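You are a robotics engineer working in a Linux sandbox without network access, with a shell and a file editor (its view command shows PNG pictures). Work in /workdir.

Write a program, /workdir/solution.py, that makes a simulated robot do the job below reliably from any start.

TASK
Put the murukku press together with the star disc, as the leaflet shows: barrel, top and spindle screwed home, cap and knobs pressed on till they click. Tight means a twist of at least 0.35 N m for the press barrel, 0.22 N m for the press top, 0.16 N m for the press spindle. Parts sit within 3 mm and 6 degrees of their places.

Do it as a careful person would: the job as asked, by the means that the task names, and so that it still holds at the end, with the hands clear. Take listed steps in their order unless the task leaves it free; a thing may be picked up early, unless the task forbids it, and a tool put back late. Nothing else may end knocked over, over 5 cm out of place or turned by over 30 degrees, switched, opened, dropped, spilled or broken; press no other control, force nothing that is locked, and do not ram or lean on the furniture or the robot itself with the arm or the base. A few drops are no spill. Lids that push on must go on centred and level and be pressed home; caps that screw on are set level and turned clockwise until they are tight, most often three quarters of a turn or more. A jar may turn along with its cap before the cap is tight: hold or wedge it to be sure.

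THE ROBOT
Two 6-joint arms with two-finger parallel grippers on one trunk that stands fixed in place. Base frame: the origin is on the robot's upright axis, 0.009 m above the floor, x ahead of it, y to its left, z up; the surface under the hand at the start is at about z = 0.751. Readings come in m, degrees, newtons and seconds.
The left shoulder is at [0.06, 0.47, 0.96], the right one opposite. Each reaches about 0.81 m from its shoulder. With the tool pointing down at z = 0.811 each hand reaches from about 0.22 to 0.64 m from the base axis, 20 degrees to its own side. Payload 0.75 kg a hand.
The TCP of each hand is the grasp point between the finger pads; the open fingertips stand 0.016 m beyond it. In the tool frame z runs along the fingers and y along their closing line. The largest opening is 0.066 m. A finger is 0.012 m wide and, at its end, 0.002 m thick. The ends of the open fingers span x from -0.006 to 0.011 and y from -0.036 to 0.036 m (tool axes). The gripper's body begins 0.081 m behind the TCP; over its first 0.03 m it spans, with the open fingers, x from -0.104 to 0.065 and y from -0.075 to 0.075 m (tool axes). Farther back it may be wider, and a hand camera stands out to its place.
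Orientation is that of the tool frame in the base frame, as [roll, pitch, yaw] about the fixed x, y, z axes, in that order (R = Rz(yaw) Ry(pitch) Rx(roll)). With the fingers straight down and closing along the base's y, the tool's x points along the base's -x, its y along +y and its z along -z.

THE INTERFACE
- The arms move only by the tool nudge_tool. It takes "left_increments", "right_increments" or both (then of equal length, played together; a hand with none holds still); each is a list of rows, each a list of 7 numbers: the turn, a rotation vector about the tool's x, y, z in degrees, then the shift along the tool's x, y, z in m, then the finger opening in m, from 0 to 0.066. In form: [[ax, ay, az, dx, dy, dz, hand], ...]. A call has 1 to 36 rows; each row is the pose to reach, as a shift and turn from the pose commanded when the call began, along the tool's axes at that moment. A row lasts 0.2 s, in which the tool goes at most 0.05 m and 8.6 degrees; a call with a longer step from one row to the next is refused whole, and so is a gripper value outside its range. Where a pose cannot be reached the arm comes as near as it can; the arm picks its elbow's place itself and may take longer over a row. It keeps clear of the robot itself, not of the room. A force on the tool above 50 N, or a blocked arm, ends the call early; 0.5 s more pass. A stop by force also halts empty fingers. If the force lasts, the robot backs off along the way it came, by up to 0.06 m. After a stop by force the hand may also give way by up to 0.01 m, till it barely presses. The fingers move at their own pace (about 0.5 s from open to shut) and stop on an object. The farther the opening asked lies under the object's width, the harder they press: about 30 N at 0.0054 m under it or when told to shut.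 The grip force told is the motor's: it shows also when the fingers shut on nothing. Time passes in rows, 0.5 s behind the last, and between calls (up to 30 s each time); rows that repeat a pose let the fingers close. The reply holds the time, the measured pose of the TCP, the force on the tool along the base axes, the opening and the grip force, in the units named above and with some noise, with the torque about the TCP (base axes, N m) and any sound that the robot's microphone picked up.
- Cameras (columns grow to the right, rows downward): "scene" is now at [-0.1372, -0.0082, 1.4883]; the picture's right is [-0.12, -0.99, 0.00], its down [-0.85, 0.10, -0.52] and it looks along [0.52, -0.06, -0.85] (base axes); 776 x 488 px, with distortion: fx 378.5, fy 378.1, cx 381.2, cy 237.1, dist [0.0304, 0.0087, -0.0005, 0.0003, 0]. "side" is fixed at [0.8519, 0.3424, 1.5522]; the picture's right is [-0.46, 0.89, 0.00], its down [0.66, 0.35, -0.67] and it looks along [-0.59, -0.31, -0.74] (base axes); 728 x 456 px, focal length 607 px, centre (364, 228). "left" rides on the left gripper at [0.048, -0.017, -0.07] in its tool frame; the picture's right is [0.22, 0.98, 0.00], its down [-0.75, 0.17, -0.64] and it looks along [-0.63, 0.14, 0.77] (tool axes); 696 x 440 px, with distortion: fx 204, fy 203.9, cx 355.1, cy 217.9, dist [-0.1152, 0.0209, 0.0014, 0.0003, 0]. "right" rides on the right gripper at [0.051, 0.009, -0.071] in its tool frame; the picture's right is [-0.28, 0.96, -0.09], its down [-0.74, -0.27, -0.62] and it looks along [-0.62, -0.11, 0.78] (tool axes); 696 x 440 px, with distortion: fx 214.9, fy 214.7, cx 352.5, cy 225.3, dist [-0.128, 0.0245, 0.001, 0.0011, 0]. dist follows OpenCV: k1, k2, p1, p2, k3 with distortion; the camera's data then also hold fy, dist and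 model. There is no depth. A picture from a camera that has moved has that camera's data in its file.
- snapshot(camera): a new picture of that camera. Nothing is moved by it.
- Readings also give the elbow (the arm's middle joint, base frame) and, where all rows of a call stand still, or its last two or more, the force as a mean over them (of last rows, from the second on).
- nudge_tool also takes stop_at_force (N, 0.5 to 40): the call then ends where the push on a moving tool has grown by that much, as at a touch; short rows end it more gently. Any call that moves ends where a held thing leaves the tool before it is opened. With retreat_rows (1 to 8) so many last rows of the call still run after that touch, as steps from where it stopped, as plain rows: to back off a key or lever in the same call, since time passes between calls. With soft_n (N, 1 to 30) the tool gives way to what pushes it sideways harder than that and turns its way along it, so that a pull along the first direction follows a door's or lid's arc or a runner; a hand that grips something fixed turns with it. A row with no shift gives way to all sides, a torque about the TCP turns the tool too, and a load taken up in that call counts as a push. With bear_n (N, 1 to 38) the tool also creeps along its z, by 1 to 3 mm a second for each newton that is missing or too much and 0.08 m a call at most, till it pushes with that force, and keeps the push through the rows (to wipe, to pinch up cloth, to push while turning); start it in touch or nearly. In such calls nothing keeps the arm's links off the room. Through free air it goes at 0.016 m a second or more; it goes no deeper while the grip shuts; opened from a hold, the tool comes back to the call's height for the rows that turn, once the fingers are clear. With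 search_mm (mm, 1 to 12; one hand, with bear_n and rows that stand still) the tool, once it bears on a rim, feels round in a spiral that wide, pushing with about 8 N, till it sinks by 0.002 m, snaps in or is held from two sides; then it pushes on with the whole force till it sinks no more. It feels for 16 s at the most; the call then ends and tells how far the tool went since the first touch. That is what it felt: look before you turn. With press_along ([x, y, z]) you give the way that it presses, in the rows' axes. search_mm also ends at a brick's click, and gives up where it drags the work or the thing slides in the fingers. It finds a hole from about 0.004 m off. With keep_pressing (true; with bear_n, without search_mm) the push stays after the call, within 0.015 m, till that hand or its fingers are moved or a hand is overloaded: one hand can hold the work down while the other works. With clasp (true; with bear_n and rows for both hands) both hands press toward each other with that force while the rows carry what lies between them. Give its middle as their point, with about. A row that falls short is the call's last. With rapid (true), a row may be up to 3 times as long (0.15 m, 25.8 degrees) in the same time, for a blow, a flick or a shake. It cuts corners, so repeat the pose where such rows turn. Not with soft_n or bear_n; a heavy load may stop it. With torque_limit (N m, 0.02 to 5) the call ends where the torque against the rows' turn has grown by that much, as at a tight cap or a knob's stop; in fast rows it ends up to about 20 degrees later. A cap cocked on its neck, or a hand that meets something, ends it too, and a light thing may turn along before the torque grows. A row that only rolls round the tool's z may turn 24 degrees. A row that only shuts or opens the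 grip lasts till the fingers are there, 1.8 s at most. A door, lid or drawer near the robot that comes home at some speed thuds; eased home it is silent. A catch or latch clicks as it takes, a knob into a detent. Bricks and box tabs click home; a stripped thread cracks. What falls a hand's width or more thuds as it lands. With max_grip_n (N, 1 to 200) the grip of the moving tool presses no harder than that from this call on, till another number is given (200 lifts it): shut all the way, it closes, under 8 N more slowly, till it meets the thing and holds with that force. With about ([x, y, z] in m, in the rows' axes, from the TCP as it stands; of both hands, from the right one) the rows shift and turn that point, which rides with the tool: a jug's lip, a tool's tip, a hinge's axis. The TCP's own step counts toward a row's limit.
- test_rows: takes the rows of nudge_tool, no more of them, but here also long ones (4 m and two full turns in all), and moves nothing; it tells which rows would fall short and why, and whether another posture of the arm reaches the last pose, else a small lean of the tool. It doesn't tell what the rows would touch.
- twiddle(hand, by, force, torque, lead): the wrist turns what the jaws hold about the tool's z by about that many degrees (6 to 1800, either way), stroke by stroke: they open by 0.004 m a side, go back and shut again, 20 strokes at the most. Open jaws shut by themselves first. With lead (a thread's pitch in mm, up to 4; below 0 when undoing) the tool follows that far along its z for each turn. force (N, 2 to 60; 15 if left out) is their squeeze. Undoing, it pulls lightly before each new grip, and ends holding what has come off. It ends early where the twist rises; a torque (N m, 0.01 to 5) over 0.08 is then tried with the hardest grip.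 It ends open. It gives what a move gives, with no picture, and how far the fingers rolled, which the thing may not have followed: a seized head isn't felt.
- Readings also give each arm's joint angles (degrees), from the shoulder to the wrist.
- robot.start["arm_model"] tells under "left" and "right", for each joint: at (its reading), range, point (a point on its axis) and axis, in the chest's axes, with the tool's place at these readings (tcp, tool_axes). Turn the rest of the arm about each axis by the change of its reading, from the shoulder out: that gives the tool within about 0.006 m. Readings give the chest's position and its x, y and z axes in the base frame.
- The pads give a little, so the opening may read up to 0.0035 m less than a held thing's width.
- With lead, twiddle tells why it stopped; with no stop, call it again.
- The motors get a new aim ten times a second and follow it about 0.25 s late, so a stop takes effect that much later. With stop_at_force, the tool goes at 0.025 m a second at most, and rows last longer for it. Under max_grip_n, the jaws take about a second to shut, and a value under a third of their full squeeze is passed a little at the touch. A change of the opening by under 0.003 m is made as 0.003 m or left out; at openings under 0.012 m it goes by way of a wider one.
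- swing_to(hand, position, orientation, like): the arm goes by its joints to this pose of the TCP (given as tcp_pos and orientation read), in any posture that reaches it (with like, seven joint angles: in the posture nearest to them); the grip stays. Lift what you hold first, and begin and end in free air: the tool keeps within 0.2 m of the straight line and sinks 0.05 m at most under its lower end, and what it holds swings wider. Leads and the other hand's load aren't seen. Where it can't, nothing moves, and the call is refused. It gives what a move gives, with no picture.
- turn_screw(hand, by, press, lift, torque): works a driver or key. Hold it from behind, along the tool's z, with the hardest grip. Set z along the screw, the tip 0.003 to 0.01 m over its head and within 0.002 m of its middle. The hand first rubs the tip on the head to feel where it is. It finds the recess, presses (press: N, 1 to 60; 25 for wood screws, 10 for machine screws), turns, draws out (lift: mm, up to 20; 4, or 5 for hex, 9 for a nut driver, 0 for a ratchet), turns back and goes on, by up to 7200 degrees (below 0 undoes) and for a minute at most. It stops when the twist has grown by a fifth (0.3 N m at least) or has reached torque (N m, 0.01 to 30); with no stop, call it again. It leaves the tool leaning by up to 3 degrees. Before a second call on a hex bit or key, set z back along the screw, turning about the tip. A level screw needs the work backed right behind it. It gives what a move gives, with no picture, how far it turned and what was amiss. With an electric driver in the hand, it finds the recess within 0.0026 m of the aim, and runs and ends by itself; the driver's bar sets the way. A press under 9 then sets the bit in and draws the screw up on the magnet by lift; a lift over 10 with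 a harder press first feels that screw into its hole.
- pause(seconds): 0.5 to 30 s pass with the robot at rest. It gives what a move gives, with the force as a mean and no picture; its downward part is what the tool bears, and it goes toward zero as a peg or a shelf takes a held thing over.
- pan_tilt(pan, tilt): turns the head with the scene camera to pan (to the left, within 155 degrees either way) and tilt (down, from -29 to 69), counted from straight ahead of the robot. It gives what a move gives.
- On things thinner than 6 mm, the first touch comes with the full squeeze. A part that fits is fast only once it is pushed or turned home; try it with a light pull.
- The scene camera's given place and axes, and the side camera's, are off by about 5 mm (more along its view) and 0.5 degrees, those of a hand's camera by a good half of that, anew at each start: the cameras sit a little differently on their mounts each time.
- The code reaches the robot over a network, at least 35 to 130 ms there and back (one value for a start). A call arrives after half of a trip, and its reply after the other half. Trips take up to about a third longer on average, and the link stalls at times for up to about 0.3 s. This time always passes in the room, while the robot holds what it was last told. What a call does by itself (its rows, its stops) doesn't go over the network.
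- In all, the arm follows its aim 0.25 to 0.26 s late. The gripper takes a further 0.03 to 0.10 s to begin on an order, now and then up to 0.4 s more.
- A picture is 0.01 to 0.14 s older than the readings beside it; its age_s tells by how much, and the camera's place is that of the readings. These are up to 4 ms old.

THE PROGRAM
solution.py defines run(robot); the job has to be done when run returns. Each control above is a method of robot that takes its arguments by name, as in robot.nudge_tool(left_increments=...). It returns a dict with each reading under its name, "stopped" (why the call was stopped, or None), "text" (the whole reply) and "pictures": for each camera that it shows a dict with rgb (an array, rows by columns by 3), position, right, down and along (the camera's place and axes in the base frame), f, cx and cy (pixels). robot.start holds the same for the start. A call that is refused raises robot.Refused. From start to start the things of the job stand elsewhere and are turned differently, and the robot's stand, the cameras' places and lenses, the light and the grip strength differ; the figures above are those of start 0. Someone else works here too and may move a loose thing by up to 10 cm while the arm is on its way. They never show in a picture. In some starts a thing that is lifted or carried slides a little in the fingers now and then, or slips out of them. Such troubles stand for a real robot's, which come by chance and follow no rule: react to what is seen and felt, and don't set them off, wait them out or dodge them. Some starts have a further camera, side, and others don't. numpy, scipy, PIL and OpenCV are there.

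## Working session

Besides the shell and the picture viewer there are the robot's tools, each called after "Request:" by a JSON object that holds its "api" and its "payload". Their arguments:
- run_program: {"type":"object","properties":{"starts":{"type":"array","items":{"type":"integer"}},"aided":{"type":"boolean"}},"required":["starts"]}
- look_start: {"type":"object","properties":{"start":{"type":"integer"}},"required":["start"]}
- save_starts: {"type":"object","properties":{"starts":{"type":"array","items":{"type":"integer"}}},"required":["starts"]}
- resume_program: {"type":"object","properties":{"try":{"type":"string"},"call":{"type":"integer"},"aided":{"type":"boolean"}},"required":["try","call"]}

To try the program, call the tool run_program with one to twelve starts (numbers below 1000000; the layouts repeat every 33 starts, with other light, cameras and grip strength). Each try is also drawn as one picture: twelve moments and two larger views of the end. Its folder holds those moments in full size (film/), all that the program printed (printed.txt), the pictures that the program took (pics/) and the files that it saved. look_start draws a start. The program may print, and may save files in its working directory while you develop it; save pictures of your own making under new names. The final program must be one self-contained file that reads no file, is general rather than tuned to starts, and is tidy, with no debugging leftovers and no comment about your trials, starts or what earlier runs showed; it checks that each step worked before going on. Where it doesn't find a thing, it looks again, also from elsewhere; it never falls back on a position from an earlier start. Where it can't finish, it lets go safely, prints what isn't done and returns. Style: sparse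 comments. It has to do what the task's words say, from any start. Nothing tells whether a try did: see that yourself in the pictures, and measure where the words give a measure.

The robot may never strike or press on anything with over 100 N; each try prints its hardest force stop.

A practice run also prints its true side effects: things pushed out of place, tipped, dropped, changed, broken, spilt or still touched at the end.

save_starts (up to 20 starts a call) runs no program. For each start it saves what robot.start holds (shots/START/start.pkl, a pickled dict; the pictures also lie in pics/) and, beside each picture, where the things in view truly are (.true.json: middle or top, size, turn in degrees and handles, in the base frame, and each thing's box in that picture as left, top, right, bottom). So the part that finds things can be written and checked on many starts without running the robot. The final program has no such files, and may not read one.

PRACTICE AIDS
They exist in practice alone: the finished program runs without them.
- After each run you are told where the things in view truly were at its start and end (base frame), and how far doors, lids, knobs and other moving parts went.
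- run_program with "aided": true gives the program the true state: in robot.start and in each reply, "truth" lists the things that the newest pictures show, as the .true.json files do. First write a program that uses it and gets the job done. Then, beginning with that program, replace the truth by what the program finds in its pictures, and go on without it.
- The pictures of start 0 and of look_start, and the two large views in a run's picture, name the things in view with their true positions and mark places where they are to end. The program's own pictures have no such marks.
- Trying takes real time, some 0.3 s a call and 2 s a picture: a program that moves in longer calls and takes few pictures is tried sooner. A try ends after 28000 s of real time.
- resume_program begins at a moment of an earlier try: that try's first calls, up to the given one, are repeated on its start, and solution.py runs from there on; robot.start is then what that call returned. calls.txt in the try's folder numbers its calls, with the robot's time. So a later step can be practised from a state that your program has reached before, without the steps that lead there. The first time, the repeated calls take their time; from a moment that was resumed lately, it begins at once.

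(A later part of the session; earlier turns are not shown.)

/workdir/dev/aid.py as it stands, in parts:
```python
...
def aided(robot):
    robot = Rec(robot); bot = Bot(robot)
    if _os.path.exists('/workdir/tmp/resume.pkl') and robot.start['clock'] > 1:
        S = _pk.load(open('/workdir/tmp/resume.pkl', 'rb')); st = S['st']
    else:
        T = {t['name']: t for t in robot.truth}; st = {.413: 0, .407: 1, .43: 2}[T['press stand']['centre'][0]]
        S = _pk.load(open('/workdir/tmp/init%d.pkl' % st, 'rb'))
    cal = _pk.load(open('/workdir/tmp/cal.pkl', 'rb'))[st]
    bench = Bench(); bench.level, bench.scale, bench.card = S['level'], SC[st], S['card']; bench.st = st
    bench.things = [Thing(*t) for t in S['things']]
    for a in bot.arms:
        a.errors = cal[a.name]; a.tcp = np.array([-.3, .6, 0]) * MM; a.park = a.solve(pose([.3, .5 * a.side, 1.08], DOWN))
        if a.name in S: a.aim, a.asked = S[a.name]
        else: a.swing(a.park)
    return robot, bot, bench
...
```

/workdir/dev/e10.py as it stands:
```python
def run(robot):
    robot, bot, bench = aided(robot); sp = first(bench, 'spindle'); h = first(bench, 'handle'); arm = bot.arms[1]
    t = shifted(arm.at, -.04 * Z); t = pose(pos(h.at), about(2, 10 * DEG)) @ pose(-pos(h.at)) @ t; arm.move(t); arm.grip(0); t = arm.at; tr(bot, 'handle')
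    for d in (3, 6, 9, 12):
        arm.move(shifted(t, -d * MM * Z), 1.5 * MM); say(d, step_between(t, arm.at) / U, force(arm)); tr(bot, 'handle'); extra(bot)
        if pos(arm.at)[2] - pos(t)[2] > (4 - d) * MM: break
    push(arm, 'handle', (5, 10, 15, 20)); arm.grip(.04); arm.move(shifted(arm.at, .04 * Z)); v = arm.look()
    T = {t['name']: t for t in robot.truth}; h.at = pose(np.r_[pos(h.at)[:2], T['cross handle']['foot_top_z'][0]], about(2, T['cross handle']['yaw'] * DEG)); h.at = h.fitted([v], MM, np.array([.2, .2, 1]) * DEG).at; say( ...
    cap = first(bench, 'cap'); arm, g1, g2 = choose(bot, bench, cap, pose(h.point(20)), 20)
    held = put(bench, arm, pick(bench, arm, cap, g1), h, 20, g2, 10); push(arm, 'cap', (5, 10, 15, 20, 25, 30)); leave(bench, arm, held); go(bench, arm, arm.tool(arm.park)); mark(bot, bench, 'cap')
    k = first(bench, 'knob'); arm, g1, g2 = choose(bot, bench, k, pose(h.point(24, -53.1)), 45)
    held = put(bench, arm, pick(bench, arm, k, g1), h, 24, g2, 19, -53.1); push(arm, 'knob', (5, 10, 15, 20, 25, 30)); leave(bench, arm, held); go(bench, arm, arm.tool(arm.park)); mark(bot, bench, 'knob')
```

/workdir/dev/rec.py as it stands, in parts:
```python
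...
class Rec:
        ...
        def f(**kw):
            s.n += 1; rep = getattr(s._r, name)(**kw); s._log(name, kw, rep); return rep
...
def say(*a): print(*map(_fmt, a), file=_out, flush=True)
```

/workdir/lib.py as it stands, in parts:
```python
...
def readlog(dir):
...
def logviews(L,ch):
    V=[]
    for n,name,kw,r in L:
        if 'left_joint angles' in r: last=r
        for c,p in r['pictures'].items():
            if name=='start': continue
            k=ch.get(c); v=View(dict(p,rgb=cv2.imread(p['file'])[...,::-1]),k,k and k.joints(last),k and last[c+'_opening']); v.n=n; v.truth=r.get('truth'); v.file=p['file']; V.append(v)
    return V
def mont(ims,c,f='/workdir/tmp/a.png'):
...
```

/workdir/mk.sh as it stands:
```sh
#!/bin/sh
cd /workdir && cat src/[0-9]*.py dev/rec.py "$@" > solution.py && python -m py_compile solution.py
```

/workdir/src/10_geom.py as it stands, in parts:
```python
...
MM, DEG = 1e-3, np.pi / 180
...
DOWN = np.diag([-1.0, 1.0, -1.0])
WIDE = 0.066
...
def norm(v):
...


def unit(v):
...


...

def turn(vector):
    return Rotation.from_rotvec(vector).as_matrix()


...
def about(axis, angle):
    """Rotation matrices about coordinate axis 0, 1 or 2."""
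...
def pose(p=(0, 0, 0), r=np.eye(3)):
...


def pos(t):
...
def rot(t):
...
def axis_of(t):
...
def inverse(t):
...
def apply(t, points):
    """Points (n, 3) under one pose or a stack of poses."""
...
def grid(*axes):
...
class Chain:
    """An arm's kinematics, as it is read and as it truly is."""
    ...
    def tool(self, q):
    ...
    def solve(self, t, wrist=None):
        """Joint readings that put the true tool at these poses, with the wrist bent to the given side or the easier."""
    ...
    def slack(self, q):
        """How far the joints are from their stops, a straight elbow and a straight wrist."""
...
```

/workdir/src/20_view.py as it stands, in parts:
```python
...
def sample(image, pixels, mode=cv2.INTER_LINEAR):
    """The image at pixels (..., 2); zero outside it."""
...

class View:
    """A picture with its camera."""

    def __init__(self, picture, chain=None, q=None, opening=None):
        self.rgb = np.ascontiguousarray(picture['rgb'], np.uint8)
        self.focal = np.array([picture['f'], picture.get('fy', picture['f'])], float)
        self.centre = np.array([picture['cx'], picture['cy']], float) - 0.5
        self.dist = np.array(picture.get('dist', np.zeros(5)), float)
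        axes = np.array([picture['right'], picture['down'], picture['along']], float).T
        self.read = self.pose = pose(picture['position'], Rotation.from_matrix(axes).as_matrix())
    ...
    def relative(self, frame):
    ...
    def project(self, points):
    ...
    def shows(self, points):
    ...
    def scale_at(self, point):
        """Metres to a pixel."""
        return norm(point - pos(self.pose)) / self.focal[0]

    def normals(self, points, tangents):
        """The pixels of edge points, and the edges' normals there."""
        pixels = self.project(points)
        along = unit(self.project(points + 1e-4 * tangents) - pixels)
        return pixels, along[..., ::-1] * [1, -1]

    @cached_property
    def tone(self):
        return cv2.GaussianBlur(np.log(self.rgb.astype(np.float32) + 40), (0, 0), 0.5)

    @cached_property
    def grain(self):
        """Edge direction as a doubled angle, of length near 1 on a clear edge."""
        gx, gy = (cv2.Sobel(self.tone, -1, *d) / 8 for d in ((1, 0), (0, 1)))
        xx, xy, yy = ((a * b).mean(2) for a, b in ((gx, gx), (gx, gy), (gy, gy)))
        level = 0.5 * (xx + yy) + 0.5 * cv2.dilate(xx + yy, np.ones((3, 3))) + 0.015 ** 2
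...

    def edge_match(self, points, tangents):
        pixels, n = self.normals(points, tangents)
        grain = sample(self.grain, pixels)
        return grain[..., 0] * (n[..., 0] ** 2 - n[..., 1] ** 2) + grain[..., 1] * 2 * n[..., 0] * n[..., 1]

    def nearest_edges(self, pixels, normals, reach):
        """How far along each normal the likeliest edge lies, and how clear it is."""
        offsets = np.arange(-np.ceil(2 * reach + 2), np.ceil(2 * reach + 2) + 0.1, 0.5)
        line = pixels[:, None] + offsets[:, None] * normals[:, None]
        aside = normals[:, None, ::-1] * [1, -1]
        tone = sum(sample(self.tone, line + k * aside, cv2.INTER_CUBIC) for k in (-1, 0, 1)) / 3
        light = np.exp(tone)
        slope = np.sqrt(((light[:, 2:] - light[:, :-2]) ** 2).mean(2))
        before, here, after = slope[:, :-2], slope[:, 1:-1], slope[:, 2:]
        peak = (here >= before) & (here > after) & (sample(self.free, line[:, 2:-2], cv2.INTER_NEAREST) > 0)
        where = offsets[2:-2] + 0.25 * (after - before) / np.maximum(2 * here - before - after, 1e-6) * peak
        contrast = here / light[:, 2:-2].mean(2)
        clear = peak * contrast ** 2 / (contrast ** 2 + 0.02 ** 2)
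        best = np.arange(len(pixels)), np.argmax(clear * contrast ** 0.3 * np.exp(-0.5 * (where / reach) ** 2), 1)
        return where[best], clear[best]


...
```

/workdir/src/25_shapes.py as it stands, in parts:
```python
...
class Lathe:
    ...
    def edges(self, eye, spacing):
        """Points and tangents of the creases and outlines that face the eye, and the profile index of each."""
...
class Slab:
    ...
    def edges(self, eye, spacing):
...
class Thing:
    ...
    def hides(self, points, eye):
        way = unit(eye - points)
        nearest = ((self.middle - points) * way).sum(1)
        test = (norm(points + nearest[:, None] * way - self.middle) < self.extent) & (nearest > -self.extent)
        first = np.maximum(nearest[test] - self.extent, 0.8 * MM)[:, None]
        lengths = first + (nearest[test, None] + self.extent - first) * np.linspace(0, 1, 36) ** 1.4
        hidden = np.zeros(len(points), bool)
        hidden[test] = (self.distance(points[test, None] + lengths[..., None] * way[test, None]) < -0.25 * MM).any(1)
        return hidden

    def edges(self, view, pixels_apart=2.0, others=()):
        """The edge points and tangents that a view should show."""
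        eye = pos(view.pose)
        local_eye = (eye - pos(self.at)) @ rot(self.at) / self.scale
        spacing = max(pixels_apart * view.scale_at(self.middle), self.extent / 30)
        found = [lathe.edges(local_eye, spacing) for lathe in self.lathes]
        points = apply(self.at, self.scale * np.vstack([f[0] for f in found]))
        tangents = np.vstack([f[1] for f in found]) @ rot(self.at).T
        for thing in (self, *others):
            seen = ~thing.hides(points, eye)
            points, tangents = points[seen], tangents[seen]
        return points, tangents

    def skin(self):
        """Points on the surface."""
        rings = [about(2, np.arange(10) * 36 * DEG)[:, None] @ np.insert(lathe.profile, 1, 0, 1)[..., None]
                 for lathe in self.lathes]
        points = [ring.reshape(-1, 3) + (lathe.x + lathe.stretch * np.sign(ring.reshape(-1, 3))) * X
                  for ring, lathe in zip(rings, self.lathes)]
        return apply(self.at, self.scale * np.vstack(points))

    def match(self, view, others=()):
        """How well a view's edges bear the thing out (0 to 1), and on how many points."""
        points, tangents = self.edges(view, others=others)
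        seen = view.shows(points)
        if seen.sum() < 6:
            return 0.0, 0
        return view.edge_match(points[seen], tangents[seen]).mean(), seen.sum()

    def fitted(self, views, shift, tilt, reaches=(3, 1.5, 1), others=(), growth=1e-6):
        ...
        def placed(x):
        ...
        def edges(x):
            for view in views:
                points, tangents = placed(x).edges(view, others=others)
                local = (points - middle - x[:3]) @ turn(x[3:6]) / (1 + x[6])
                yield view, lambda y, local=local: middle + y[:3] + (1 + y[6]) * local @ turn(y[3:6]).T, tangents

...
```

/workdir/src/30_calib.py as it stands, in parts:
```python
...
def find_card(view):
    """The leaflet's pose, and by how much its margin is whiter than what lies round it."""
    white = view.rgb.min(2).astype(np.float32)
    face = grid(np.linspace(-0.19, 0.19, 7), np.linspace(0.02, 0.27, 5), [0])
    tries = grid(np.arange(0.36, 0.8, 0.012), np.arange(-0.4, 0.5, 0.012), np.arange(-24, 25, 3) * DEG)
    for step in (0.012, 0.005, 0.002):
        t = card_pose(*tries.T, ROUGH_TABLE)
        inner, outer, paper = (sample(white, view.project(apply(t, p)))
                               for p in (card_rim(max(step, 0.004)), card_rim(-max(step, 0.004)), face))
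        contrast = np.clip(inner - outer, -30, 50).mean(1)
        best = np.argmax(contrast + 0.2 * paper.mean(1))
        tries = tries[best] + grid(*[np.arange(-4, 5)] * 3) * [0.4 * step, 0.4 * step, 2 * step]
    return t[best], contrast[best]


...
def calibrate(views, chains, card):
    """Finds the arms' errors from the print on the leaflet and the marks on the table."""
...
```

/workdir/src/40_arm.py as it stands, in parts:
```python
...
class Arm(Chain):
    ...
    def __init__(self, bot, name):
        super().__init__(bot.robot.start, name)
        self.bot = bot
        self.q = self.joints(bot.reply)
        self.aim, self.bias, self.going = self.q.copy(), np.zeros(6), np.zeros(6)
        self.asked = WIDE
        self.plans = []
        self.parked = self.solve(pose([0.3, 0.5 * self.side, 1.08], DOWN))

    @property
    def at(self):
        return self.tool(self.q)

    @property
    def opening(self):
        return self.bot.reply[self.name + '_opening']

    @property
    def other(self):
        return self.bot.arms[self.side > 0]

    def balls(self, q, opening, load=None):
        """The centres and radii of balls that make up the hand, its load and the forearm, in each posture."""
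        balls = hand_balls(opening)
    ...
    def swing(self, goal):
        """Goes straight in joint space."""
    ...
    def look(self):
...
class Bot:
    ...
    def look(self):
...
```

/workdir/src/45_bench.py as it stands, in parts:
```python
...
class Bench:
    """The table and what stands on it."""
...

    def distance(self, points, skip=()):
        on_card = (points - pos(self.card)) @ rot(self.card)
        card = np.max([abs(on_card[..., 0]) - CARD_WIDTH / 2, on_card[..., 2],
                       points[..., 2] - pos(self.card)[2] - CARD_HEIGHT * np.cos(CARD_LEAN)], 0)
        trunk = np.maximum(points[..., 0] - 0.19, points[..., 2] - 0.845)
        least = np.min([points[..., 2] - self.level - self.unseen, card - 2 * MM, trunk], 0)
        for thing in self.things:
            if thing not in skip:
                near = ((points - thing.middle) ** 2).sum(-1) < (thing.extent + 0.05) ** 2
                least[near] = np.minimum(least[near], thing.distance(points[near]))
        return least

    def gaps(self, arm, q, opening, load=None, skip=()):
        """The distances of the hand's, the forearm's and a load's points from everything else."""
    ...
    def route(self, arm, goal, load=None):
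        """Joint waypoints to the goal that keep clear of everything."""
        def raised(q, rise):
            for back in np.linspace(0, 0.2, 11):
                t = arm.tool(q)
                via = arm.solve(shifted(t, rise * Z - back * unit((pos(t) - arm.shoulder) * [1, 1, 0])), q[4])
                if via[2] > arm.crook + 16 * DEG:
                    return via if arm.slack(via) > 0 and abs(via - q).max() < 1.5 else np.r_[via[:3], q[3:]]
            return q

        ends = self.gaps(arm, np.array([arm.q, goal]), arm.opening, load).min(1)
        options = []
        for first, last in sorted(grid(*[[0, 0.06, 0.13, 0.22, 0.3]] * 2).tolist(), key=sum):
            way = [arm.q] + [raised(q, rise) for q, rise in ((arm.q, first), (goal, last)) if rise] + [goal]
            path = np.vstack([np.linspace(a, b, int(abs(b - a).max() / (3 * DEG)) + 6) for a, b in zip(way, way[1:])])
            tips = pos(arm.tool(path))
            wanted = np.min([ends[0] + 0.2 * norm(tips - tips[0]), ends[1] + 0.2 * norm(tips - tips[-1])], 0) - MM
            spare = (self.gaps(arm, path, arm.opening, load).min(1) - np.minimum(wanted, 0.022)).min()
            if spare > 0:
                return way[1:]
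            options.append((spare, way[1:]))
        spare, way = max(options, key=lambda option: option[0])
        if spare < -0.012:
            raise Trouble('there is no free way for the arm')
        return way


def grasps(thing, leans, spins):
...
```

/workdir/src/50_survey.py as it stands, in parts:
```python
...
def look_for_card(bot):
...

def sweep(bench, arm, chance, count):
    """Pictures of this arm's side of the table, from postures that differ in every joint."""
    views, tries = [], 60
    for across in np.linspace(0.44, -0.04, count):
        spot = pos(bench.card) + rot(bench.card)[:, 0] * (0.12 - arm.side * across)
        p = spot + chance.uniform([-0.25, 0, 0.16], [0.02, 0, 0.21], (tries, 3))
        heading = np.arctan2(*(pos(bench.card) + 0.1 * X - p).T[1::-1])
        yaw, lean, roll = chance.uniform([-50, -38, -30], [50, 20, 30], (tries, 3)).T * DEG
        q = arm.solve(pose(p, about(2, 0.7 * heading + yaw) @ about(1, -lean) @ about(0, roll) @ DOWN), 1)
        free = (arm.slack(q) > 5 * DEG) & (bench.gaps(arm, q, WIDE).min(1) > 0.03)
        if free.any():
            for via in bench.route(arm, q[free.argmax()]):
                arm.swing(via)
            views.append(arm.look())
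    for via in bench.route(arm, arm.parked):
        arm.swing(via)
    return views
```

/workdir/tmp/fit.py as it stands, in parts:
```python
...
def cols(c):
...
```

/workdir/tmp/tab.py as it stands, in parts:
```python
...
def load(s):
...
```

View /workdir/tmp/a.png

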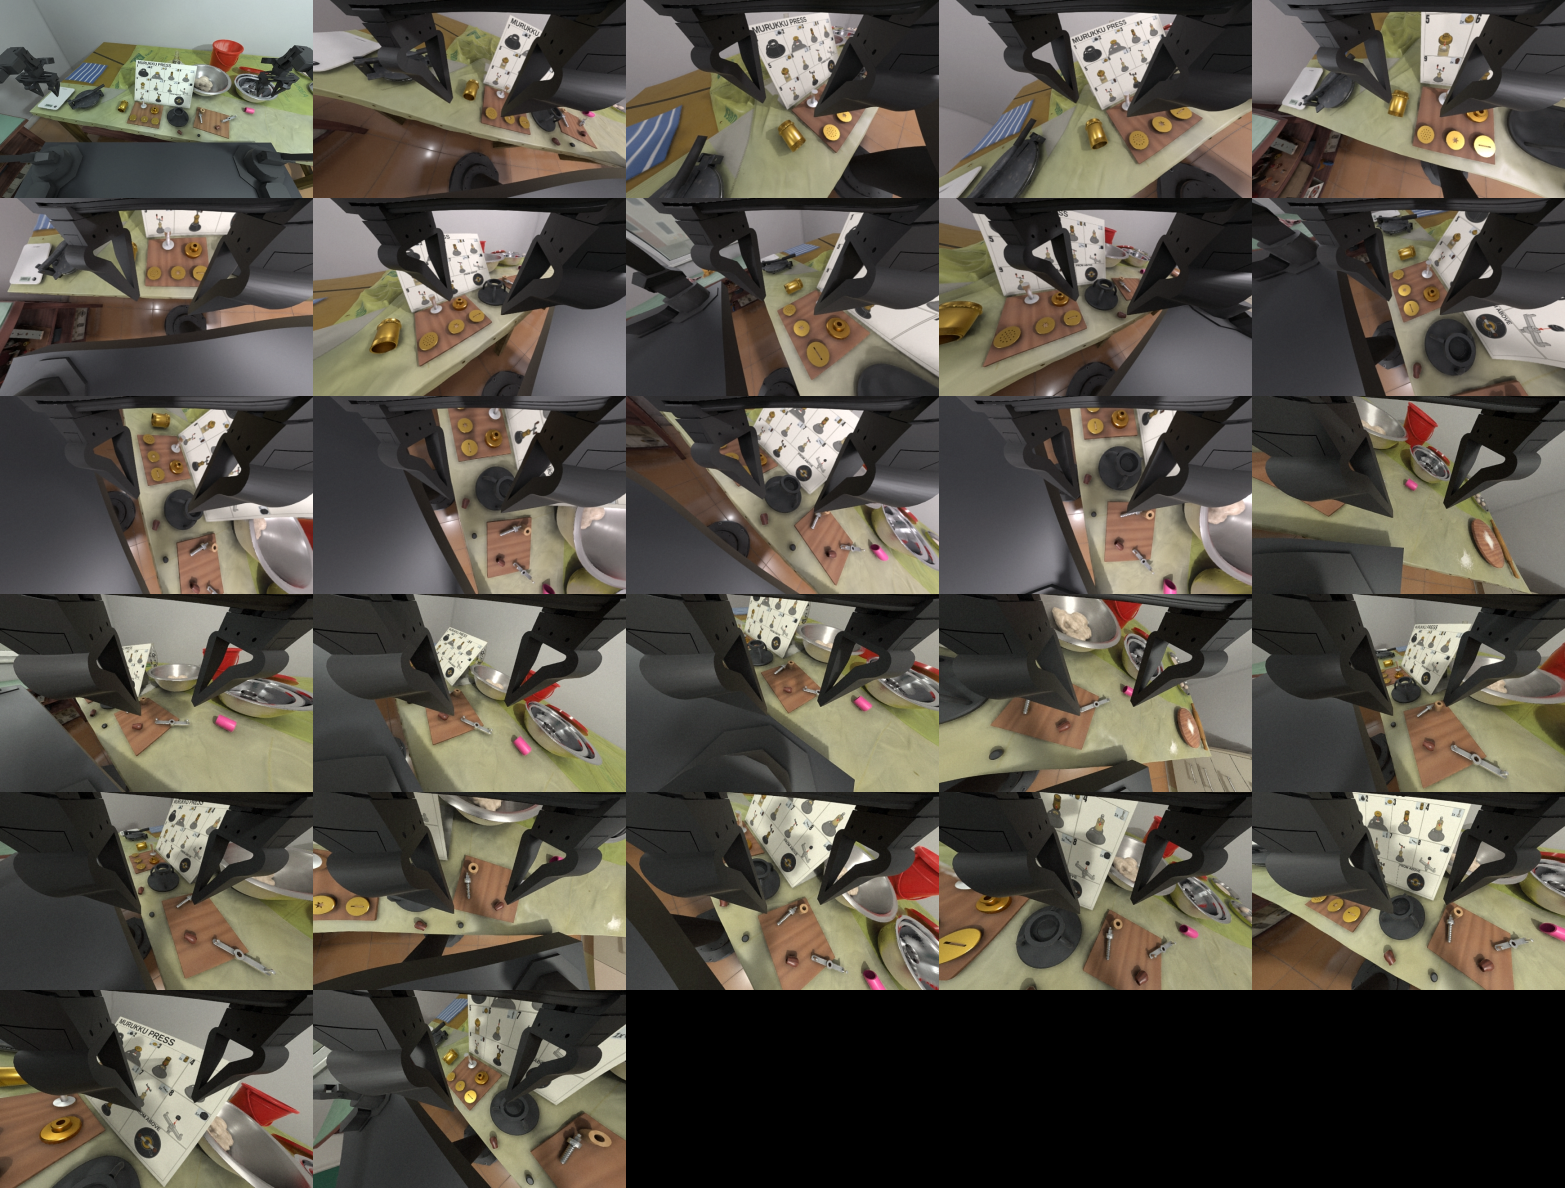

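```bash
cd /workdir && python - <<'E'
p='src/20_view.py'; s=open(p).read()
old=s[s.index("    @cached_property\n    def tone"):s.index("    def edge_match")]
s=s.replace(old,"""    def patch(self, pixels, margin):
        \"\"\"The picture's tone round these pixels, and where that part begins.\"\"\"
        size = self.free.shape[::-1]
        low = np.clip(pixels.min(0) - margin, 0, np.subtract(size, 2)).astype(int)
        high = np.clip(pixels.max(0) + margin, low + 2, size).astype(int)
        return tone_of(self.rgb[low[1]:high[1], low[0]:high[0]]), low

""")
s=s.replace("""        grain = sample(self.grain, pixels)
""","""        tone, corner = self.patch(pixels, 5)
        grain = sample(grain_of(tone), pixels - corner)
""")
s=s.replace("""        tone = sum(sample(self.tone, line + k * aside, cv2.INTER_CUBIC) for k in (-1, 0, 1)) / 3
        light = np.exp(tone)
""","""        tone, corner = self.patch(pixels, offsets[-1] + 5)
        light = np.exp(sum(sample(tone, line - corner + k * aside, cv2.INTER_CUBIC) for k in (-1, 0, 1)) / 3)
""")
s=s.replace('''class View:
''','''def tone_of(rgb):
    return cv2.GaussianBlur(cv2.log(rgb.astype(np.float32) + 40), (0, 0), 0.5)


def grain_of(tone):
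    """Edge direction as a doubled angle, of length near 1 on a clear edge."""
    gx, gy = (cv2.Sobel(tone, -1, *d, scale=1 / 8) for d in ((1, 0), (0, 1)))
    xx, xy, yy = (cv2.transform(a * b, np.ones((1, 3)) / 3) for a, b in ((gx, gx), (gx, gy), (gy, gy)))
    level = 0.5 * (xx + yy) + 0.5 * cv2.dilate(xx + yy, np.ones((3, 3))) + 0.015 ** 2
    return cv2.merge([(xx - yy) / level, 2 * xy / level])


class View:
''')
open(p,'w').write(s)
p='src/25_shapes.py'; s=open(p).read()
old=s[s.index("    def edges(self, view, pixels_apart"):s.index("    def skin")]
s=s.replace(old,'''    def edges(self, eye, spacing, others=()):
        """The edge points and tangents that are seen from the eye."""
        local_eye = (eye - pos(self.at)) @ rot(self.at) / self.scale
        found = [lathe.edges(local_eye, max(spacing, self.extent / 30)) for lathe in self.lathes]
        points = apply(self.at, self.scale * np.vstack([f[0] for f in found]))
        tangents = np.vstack([f[1] for f in found]) @ rot(self.at).T
        for thing in (self, *others):
            seen = ~thing.hides(points, eye)
            points, tangents = points[seen], tangents[seen]
        return points, tangents

    def edges_in(self, view, others=()):
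        points, tangents = self.edges(pos(view.pose), 2 * view.scale_at(self.middle), others)
        seen = view.shows(points)
        return points[seen], tangents[seen]

''')
s=s.replace('''        points, tangents = self.edges(view, others=others)
        seen = view.shows(points)
        if seen.sum() < 6:
            return 0.0, 0
        return view.edge_match(points[seen], tangents[seen]).mean(), seen.sum()
''','''        points, tangents = self.edges_in(view, others)
        return (view.edge_match(points, tangents).mean(), len(points)) if len(points) else (0.0, 0)
''')
s=s.replace("placed(x).edges(view, others=others)","placed(x).edges_in(view, others)")
s=s.replace('''        first = np.maximum(nearest[test]''','''        if not test.any():
            return test
        first = np.maximum(nearest[test]''')
open(p,'w').write(s)
p='src/30_calib.py'; s=open(p).read()
s=s.replace('''        inner, outer, paper = (sample(white, view.project(apply(t, p)))
''','''        inner, outer, paper = (np.vstack([sample(white, view.project(apply(some, p))) for some in np.array_split(t, 50)])
''')
open(p,'w').write(s)
E
cat >> lib.py <<'E'
def surveyed(dir):
    """calibrated survey views, cached"""
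    L=readlog(dir); st=L[0][3]; ch={n:Chain(st,n) for n in('left','right')}
    V=logviews(L,ch); V=V[:27]; f=dir+'/cal.pkl'
    if not os.path.exists(f):
        card=find_card(V[0])[0]; r=calibrate(V,list(ch.values()),card); pickle.dump((card,r,[v.pose for v in V],{n:c.errors for n,c in ch.items()}),open(f,'wb'))
    card,r,P,E=pickle.load(open(f,'rb'))
    for v,p in zip(V,P): v.pose=p
    for n in ch: ch[n].errors=E[n]
    return V,ch,card,r
E
cat > tmp/d1.py <<'E'
from lib import *
ims=[]
for d in sys.argv[1:]:
    V,ch,card,(cp,tp,n)=surveyed('runs/'+d); st=int(d.split('start')[1]); T={t['name']:t for t in truth_of(st)}
    lv=T['press stand']['foot_top_z'][0]; print(d,lv,np.sort(np.round((tp[:,2]-lv)/MM).astype(int)))
    c=cp.mean(0); nrm=np.linalg.svd(cp-c)[2][2]; print('card lean',np.arcsin(abs(nrm[2])), np.std((cp-c)@nrm)/MM)
    CELL=1.5*MM; fr=pose(apply(card,np.array([.12,0,0]))*[1,1,0]+lv*Z, about(2,np.arctan2(*rot(card)[1::-1,0])))@pose([-.56,-.26,0]); W,H=752,320
    t0=time.process_time(); vol=np.zeros((45,H,W,2),np.float16)
    cells=(grid(np.arange(-1,H//8+1),np.arange(-1,W//8+1))[:,::-1]*8+3.5)*CELL
    for k in range(45):
        P=apply(fr,np.c_[cells,np.full(len(cells),k*3*MM)]).reshape(H//8+2,W//8+2,3); S=np.zeros((H,W,2),np.float32); Wt=np.zeros((H,W),np.float32)
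        for v in V[1:]:
            d_=pos(v.pose)-P; w=np.clip(d_[...,2]/norm(d_)-.62,0,1).astype(np.float32); cols=np.flatnonzero(w.any(0))
            if len(cols)<4: continue
            a,b=cols[0],cols[-1]+1
            up=lambda m: cv2.resize(np.float32(m[:,a:b]),None,fx=8,fy=8)[8:-8,8:-8]
            px=up(v.project(P)); w=up(w)*cv2.remap(v.free,px,None,cv2.INTER_NEAREST)
            g=grain_of(tone_of(cv2.remap(v.rgb,px,None,cv2.INTER_LINEAR)))
            S[:,a*8:b*8-16]+=g*cv2.merge([w,w]); Wt[:,a*8:b*8-16]+=w
        vol[k]=S/(Wt[...,None]+.15)
        if k==3: W3=Wt
    print(time.process_time()-t0)
    m=norm(vol.astype(np.float32)); k=m.argmax(0); s=m.max(0)
    im=cv2.applyColorMap(np.uint8(np.sqrt(k/44)*255),cv2.COLORMAP_TURBO)[...,::-1]*np.clip(s*2-.4,0,1)[...,None]*1.3
    ims+=[np.uint8(np.clip(im,0,255))[::-1],np.uint8(np.clip(W3*100,0,255))[::-1,:,None].repeat(3,2)]
mont(ims,2)
E
PYTHONPATH=. python tmp/d1.py 025_start8 025_start17
```

```text
Traceback (most recent call last):
  File "/workdir/tmp/d1.py", line 1, in <module>
    from lib import *
  File "/workdir/lib.py", line 2, in <module>
    for _f in sorted(_g.glob('/workdir/src/[0-9]*.py')): exec(compile(open(_f).read(), _f, 'exec'))
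                                                         ~~~~^^^^^^^^^^^^^^^^^^^^^^^^^^^^^^^^^^^^^^
  File "/workdir/src/10_geom.py", line 5, in <module>
    import cv2
ModuleNotFoundError: No module named 'cv2'
```

View /workdir/tmp/a.png

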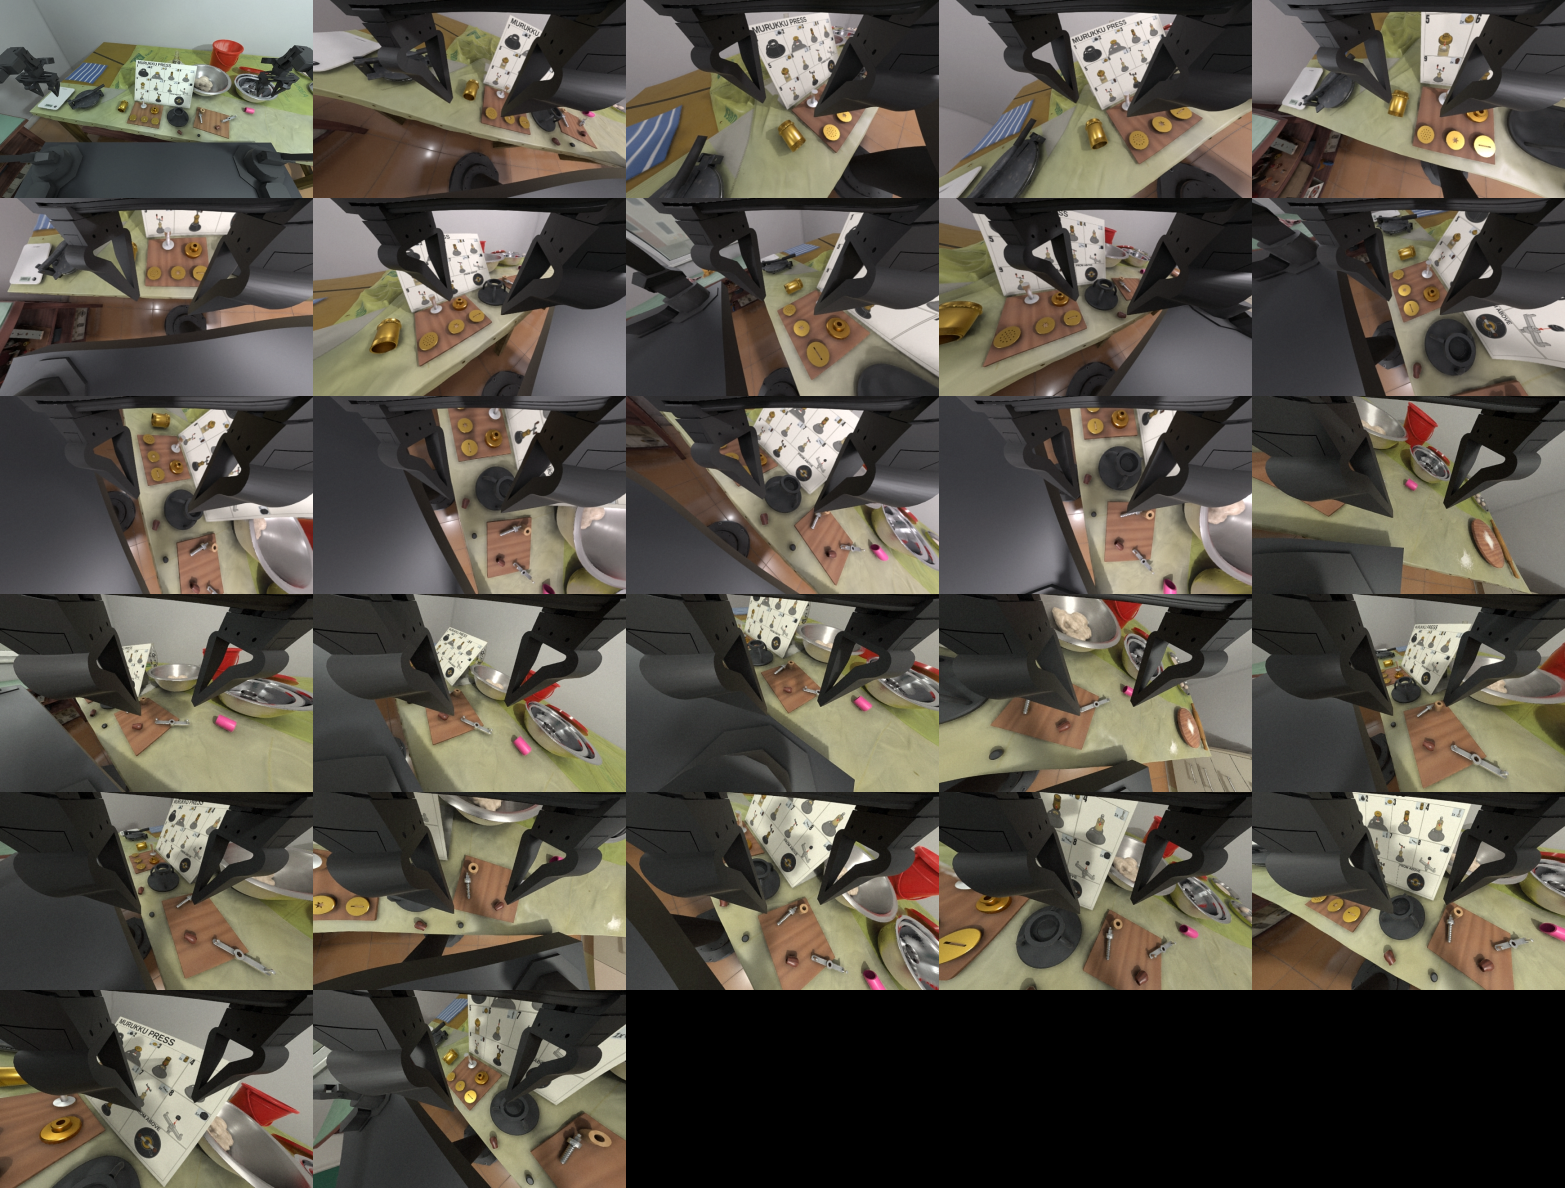

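```bash
cd /workdir && cat > py <<'E'
#!/bin/sh
cd /workdir; rm -f tmp/a.png; OMP_NUM_THREADS=1 OPENBLAS_NUM_THREADS=1 PYTHONPATH=/workdir:$PYTHONPATH exec python "$@"
E
chmod +x py; ./py tmp/d1.py 025_start8 025_start17
```

```text
025_start8 0.752 [  2   2   5   5   8  10  11  11  11  11  14  14  15  16  17  18  20  20  22  31  34  37  38  40  40  40  40  41  43  43  43  48  48  50  51  54  54  55  56  56  59  60  60  60  60  66  66  73  76
  76  76  77  81  81  84  84  85  85  86  92 105 105 113]
card lean 0.5159059511984129 0.4432952589723674
2.968530929
025_start17 0.769 [ 2  2  4  6  6  6  6  8  8  8  8  9 10 11 13 14 16 17 17 18 18 19 19 20 22 32 32 32 35 35 35 36 36 36 38 38 43 43 43 43 44 45 45 49 50 51 52 52 57 58 58 60 62 62 67 69 69 69 70 70 70 72 73 74 77 77
 79 79 79 79 81 90]
card lean 0.5274874210871376 0.41882588889473105
2.463994119999999
```

View /workdir/tmp/a.png

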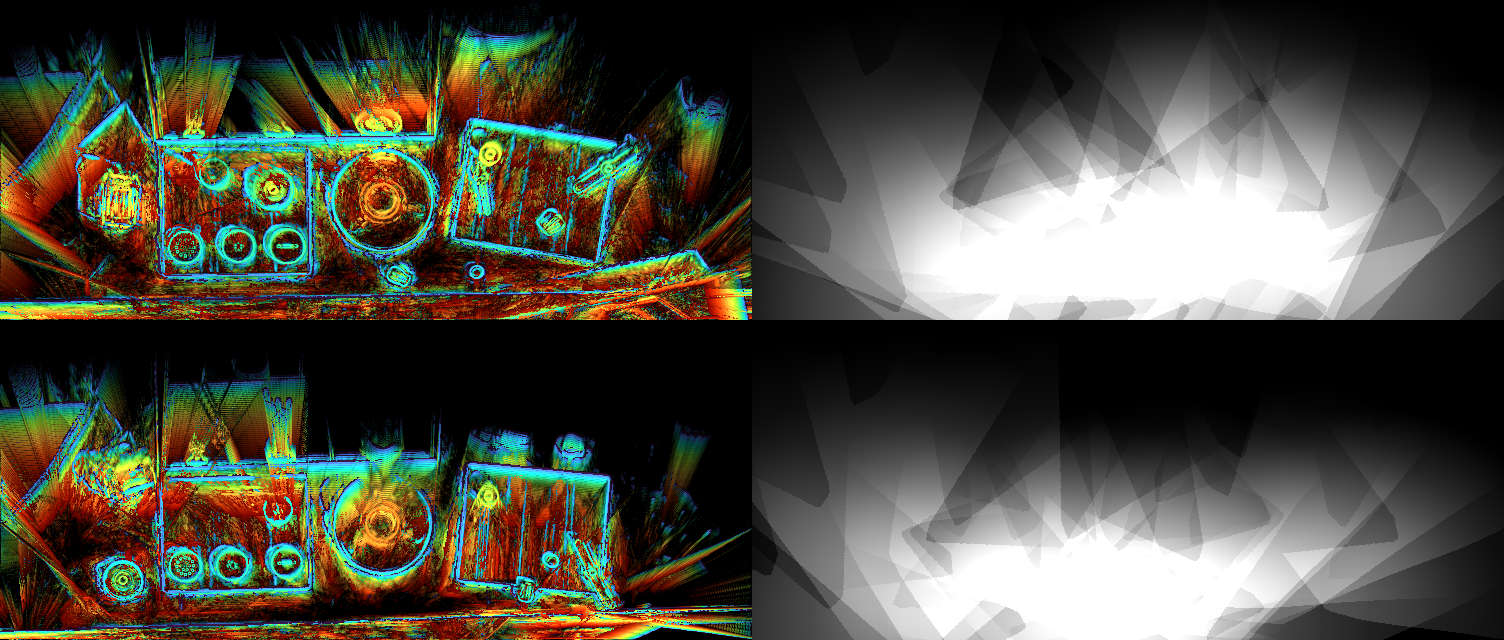

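```bash
cd /workdir && python - <<'E'
p='src/50_survey.py'; s=open(p).read()
s=s[:s.index("def sweep")]+'''def steepness(eye, points):
    """The weight of a view for mapping these points from above."""
    return np.clip(unit(eye - points)[..., 2] - 0.62, 0, 1)


def viewpoints(bench, arm, spots, count, heights, marks=None):
    """Varied postures from which the hand's camera covers these spots of the table, and shows the marks."""
    chance, tries = np.random.default_rng(), 90 * count
    p = chance.choice(spots, tries) + chance.uniform([-0.06, -0.06, heights[0]], [0.06, 0.06, heights[1]], (tries, 3))
    yaw, lean, roll = chance.uniform([-100, -38, -28], [100, 28, 28], (tries, 3)).T * DEG
    q = arm.solve(pose(p, about(2, heading_of(p - arm.shoulder)) @ about(1, -lean) @ about(0, roll) @ about(2, yaw) @ DOWN), 1)
    q = q[arm.slack(q) > 3 * DEG]
    q = q[bench.gaps(arm, q, WIDE).min(1) > 0.025]
    tools = arm.tool(q)
    cover = arm.eye.shows(apply(inverse(tools), spots)) * steepness(pos(tools @ arm.eye.pose)[:, None], spots)
    bonus = 1 if marks is None else 0.3 + np.sqrt(arm.eye.shows(apply(inverse(tools), marks)).mean(1))
    chosen = []
    for lot in np.array_split(np.arange(len(q)), count)[:len(q)]:
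        gain = bonus * (cover / (0.15 + cover[chosen].sum(0)) ** 1.5).sum(1)
        chosen.append(lot[gain[lot].argmax()])
    return q[sorted(chosen, key=lambda k: -arm.side * q[k, 0])]


def sweep(bench, arm, postures):
    views = []
    for q in postures:
        bench.go(arm, q)
        views.append(arm.look())
    bench.go(arm, arm.parked)
    return views


def look_round(bot, bench, count):
    views = []
    marks = apply(bench.card, grid(np.linspace(-0.18, 0.18, 6), np.linspace(0.03, 0.27, 4), [0]))
    for arm in bot.arms:
        spots = apply(bench.middle, grid(np.arange(-0.13, 0.22, 0.03), arm.side * np.arange(-0.04, 0.5, 0.03), [0]))
        spots = spots[(spots - pos(bench.card)) @ axis_of(bench.card) > -0.03 if arm.side > 0 else slice(None)]
        views += sweep(bench, arm, viewpoints(bench, arm, spots, count, (0.16, 0.22), marks))
    return views
'''
open(p,'w').write(s)
p='src/10_geom.py'; s=open(p).read()
s=s.replace('''def turn(vector):''','''def heading_of(v):
    return np.arctan2(v[..., 1], v[..., 0])


def turn(vector):''')
open(p,'w').write(s)
p='src/40_arm.py'; s=open(p).read()
s=s.replace('''        self.plans = []
''','''        self.plans = []
        self.eye = View(bot.reply['pictures'][name], self, self.q, WIDE).relative(self.at)
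''')
open(p,'w').write(s)
p='src/45_bench.py'; s=open(p).read()
s=s.replace('''    def distance(self, points, skip=()):
''','''    @property
    def middle(self):
        """A frame amid the work, square to the leaflet."""
        return pose([*pos(self.card)[:2], self.level], about(2, heading_of(-axis_of(self.card)))) @ pose([-0.085, -0.12, 0])

    def distance(self, points, skip=()):
''')
s=s.replace('''        return way


def grasps''','''        return way

    def go(self, arm, goal, load=None):
        for via in self.route(arm, goal, load):
            arm.swing(via)


def grasps''')
open(p,'w').write(s)
E
cat > dev/s1.py <<'E'
def run(robot):
    robot = Rec(robot); bot = Bot(robot); bench = Bench()
    for a in bot.arms: a.swing(a.parked)
    head, bench.card = look_for_card(bot); say('card', pos(bench.card), find_card(head)[1])
    views = [head] + look_round(bot, bench, 14)
    t = _time.process_time(); c, tb, n = calibrate(views, bot.arms, bench.card)
    say(len(views), len(c), len(tb), n, 'cpu', t, _time.process_time(), 'clock', bot.reply['clock'])
    import resource; say('MB', resource.getrusage(0).ru_maxrss / 1e3)
E
sed -i 's/V=V\[:27\]/V=V[:29]/' lib.py
cat > tmp/d2.py <<'E'
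from lib import *
class R: Refused=Exception
ims=[]
for st in (8,17):
    L=readlog('runs/025_start%d'%st); r=R(); r.start=L[0][3]
    for p in r.start['pictures'].values(): p['rgb']=cv2.imread(p['file'])
    bot=Bot(r); bench=Bench(); bench.card=surveyed('runs/025_start%d'%st)[2]; P=apply(bench.middle,grid(np.arange(.22,-.2,-.004),np.arange(.56,-.56,-.004),[0])); W=0
    for a in bot.arms: a.q=a.parked
    def sweep(bench,arm,Q):
        global W
        t=arm.tool(Q); W=W+(arm.eye.shows(apply(inverse(t),P))*steepness(pos(t@arm.eye.pose)[:,None],P)).sum(0); print(len(Q),Q.std(0)/DEG,Q.mean(0)/DEG); return []
    import lib; lib.sweep=sweep; t0=time.time(); look_round(bot,bench,14); print(time.time()-t0)
    print(W.reshape(105,-1)[4::14,8::20].round(1))
E
./py tmp/d2.py; ./mk.sh dev/s1.py
```

```text
14 [14.64  8.17 12.4  16.02 14.79 57.49] [-40.1   35.35  58.61  -3.76  90.37  12.57]
14 [23.23 22.7  24.47 10.68 12.59 38.66] [ 15.96   6.56  99.04   3.98  88.4  -41.04]
0.27255773544311523Traceback (most recent call last):
  File "/workdir/tmp/d2.py", line 13, in <module>
    print(W.reshape(105,-1)[4::14,8::20].round(1))
          ~~~~~~~~~^^^^^^^^
ValueError: cannot reshape array of size 29680 into shape (105,newaxis)
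```

```bash
cd /workdir && sed -i 's/reshape(105,-1)/reshape(106,-1)/' tmp/d2.py && ./py tmp/d2.py
```

```text
14 [13.66 10.76 17.11 18.6  10.62 54.38] [-39.95  29.96  66.56  -4.12  80.69  10.1 ]
14 [20.03 18.99 25.56 12.37 14.13 39.66] [ 20.07  12.14  92.69   2.26  84.39 -36.08]
0.27376675605773926
[[0.3 0.5 1.  1.4 1.4 0.9 1.3 1.  1.3 1.7 1.6 1.3 1.2 0.7]
 [0.6 0.7 1.4 2.3 2.2 2.1 2.3 2.2 2.2 2.5 1.7 1.8 1.3 1. ]
 [1.1 1.8 2.4 3.1 3.2 3.2 3.4 3.  2.8 2.9 2.3 1.9 1.6 1.1]
 [1.4 2.  3.1 3.3 3.8 3.8 3.6 3.7 3.1 3.  2.3 2.1 1.7 0.6]
 [1.6 2.3 3.1 3.2 3.7 3.5 3.4 3.6 3.2 2.6 2.6 2.3 1.4 0.6]
 [1.2 2.2 3.  3.  3.  3.1 3.5 3.2 2.7 1.7 1.9 2.  1.3 0.6]
 [0.6 2.  2.5 2.6 2.7 2.5 3.1 1.8 1.5 1.4 1.5 1.3 1.2 0.2]
 [0.3 0.8 1.5 1.7 1.8 1.5 1.1 1.4 1.  1.  0.6 0.9 0.7 0.2]]
14 [16.53 15.4  23.63 15.14 16.39 50.36] [-31.41  27.2   69.65  -3.13  85.23   0.71]
14 [14.54  6.33 11.2  11.02 15.23 57.67] [ 20.74  37.8   55.06  -1.85  82.2  -36.81]
0.19481515884399414
[[0.4 0.7 0.9 1.3 0.7 0.6 0.6 0.6 0.6 0.8 0.6 0.6 0.7 0.4]
 [0.9 1.4 1.8 2.  1.5 1.1 1.4 1.2 1.3 1.5 1.  1.2 1.2 0.8]
 [1.2 1.5 2.4 2.8 2.2 2.3 2.  1.8 1.9 2.  1.7 1.7 1.6 1.3]
 [1.6 2.7 3.1 3.3 3.2 2.8 2.2 2.5 2.6 2.4 2.6 2.2 1.8 1.2]
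 [1.2 2.2 3.3 3.2 3.7 2.3 2.6 2.8 2.3 2.8 2.5 2.7 2.  1.3]
 [1.1 1.8 3.1 3.4 2.9 2.2 2.2 2.3 2.3 2.3 2.5 2.  1.5 1. ]
 [0.4 1.6 1.8 2.5 1.7 1.8 1.5 1.4 1.6 2.3 2.2 1.5 1.4 0.6]
 [0.  0.7 1.4 1.3 1.4 1.  0.1 0.1 0.8 1.  0.9 1.  1.1 0.3]]
```

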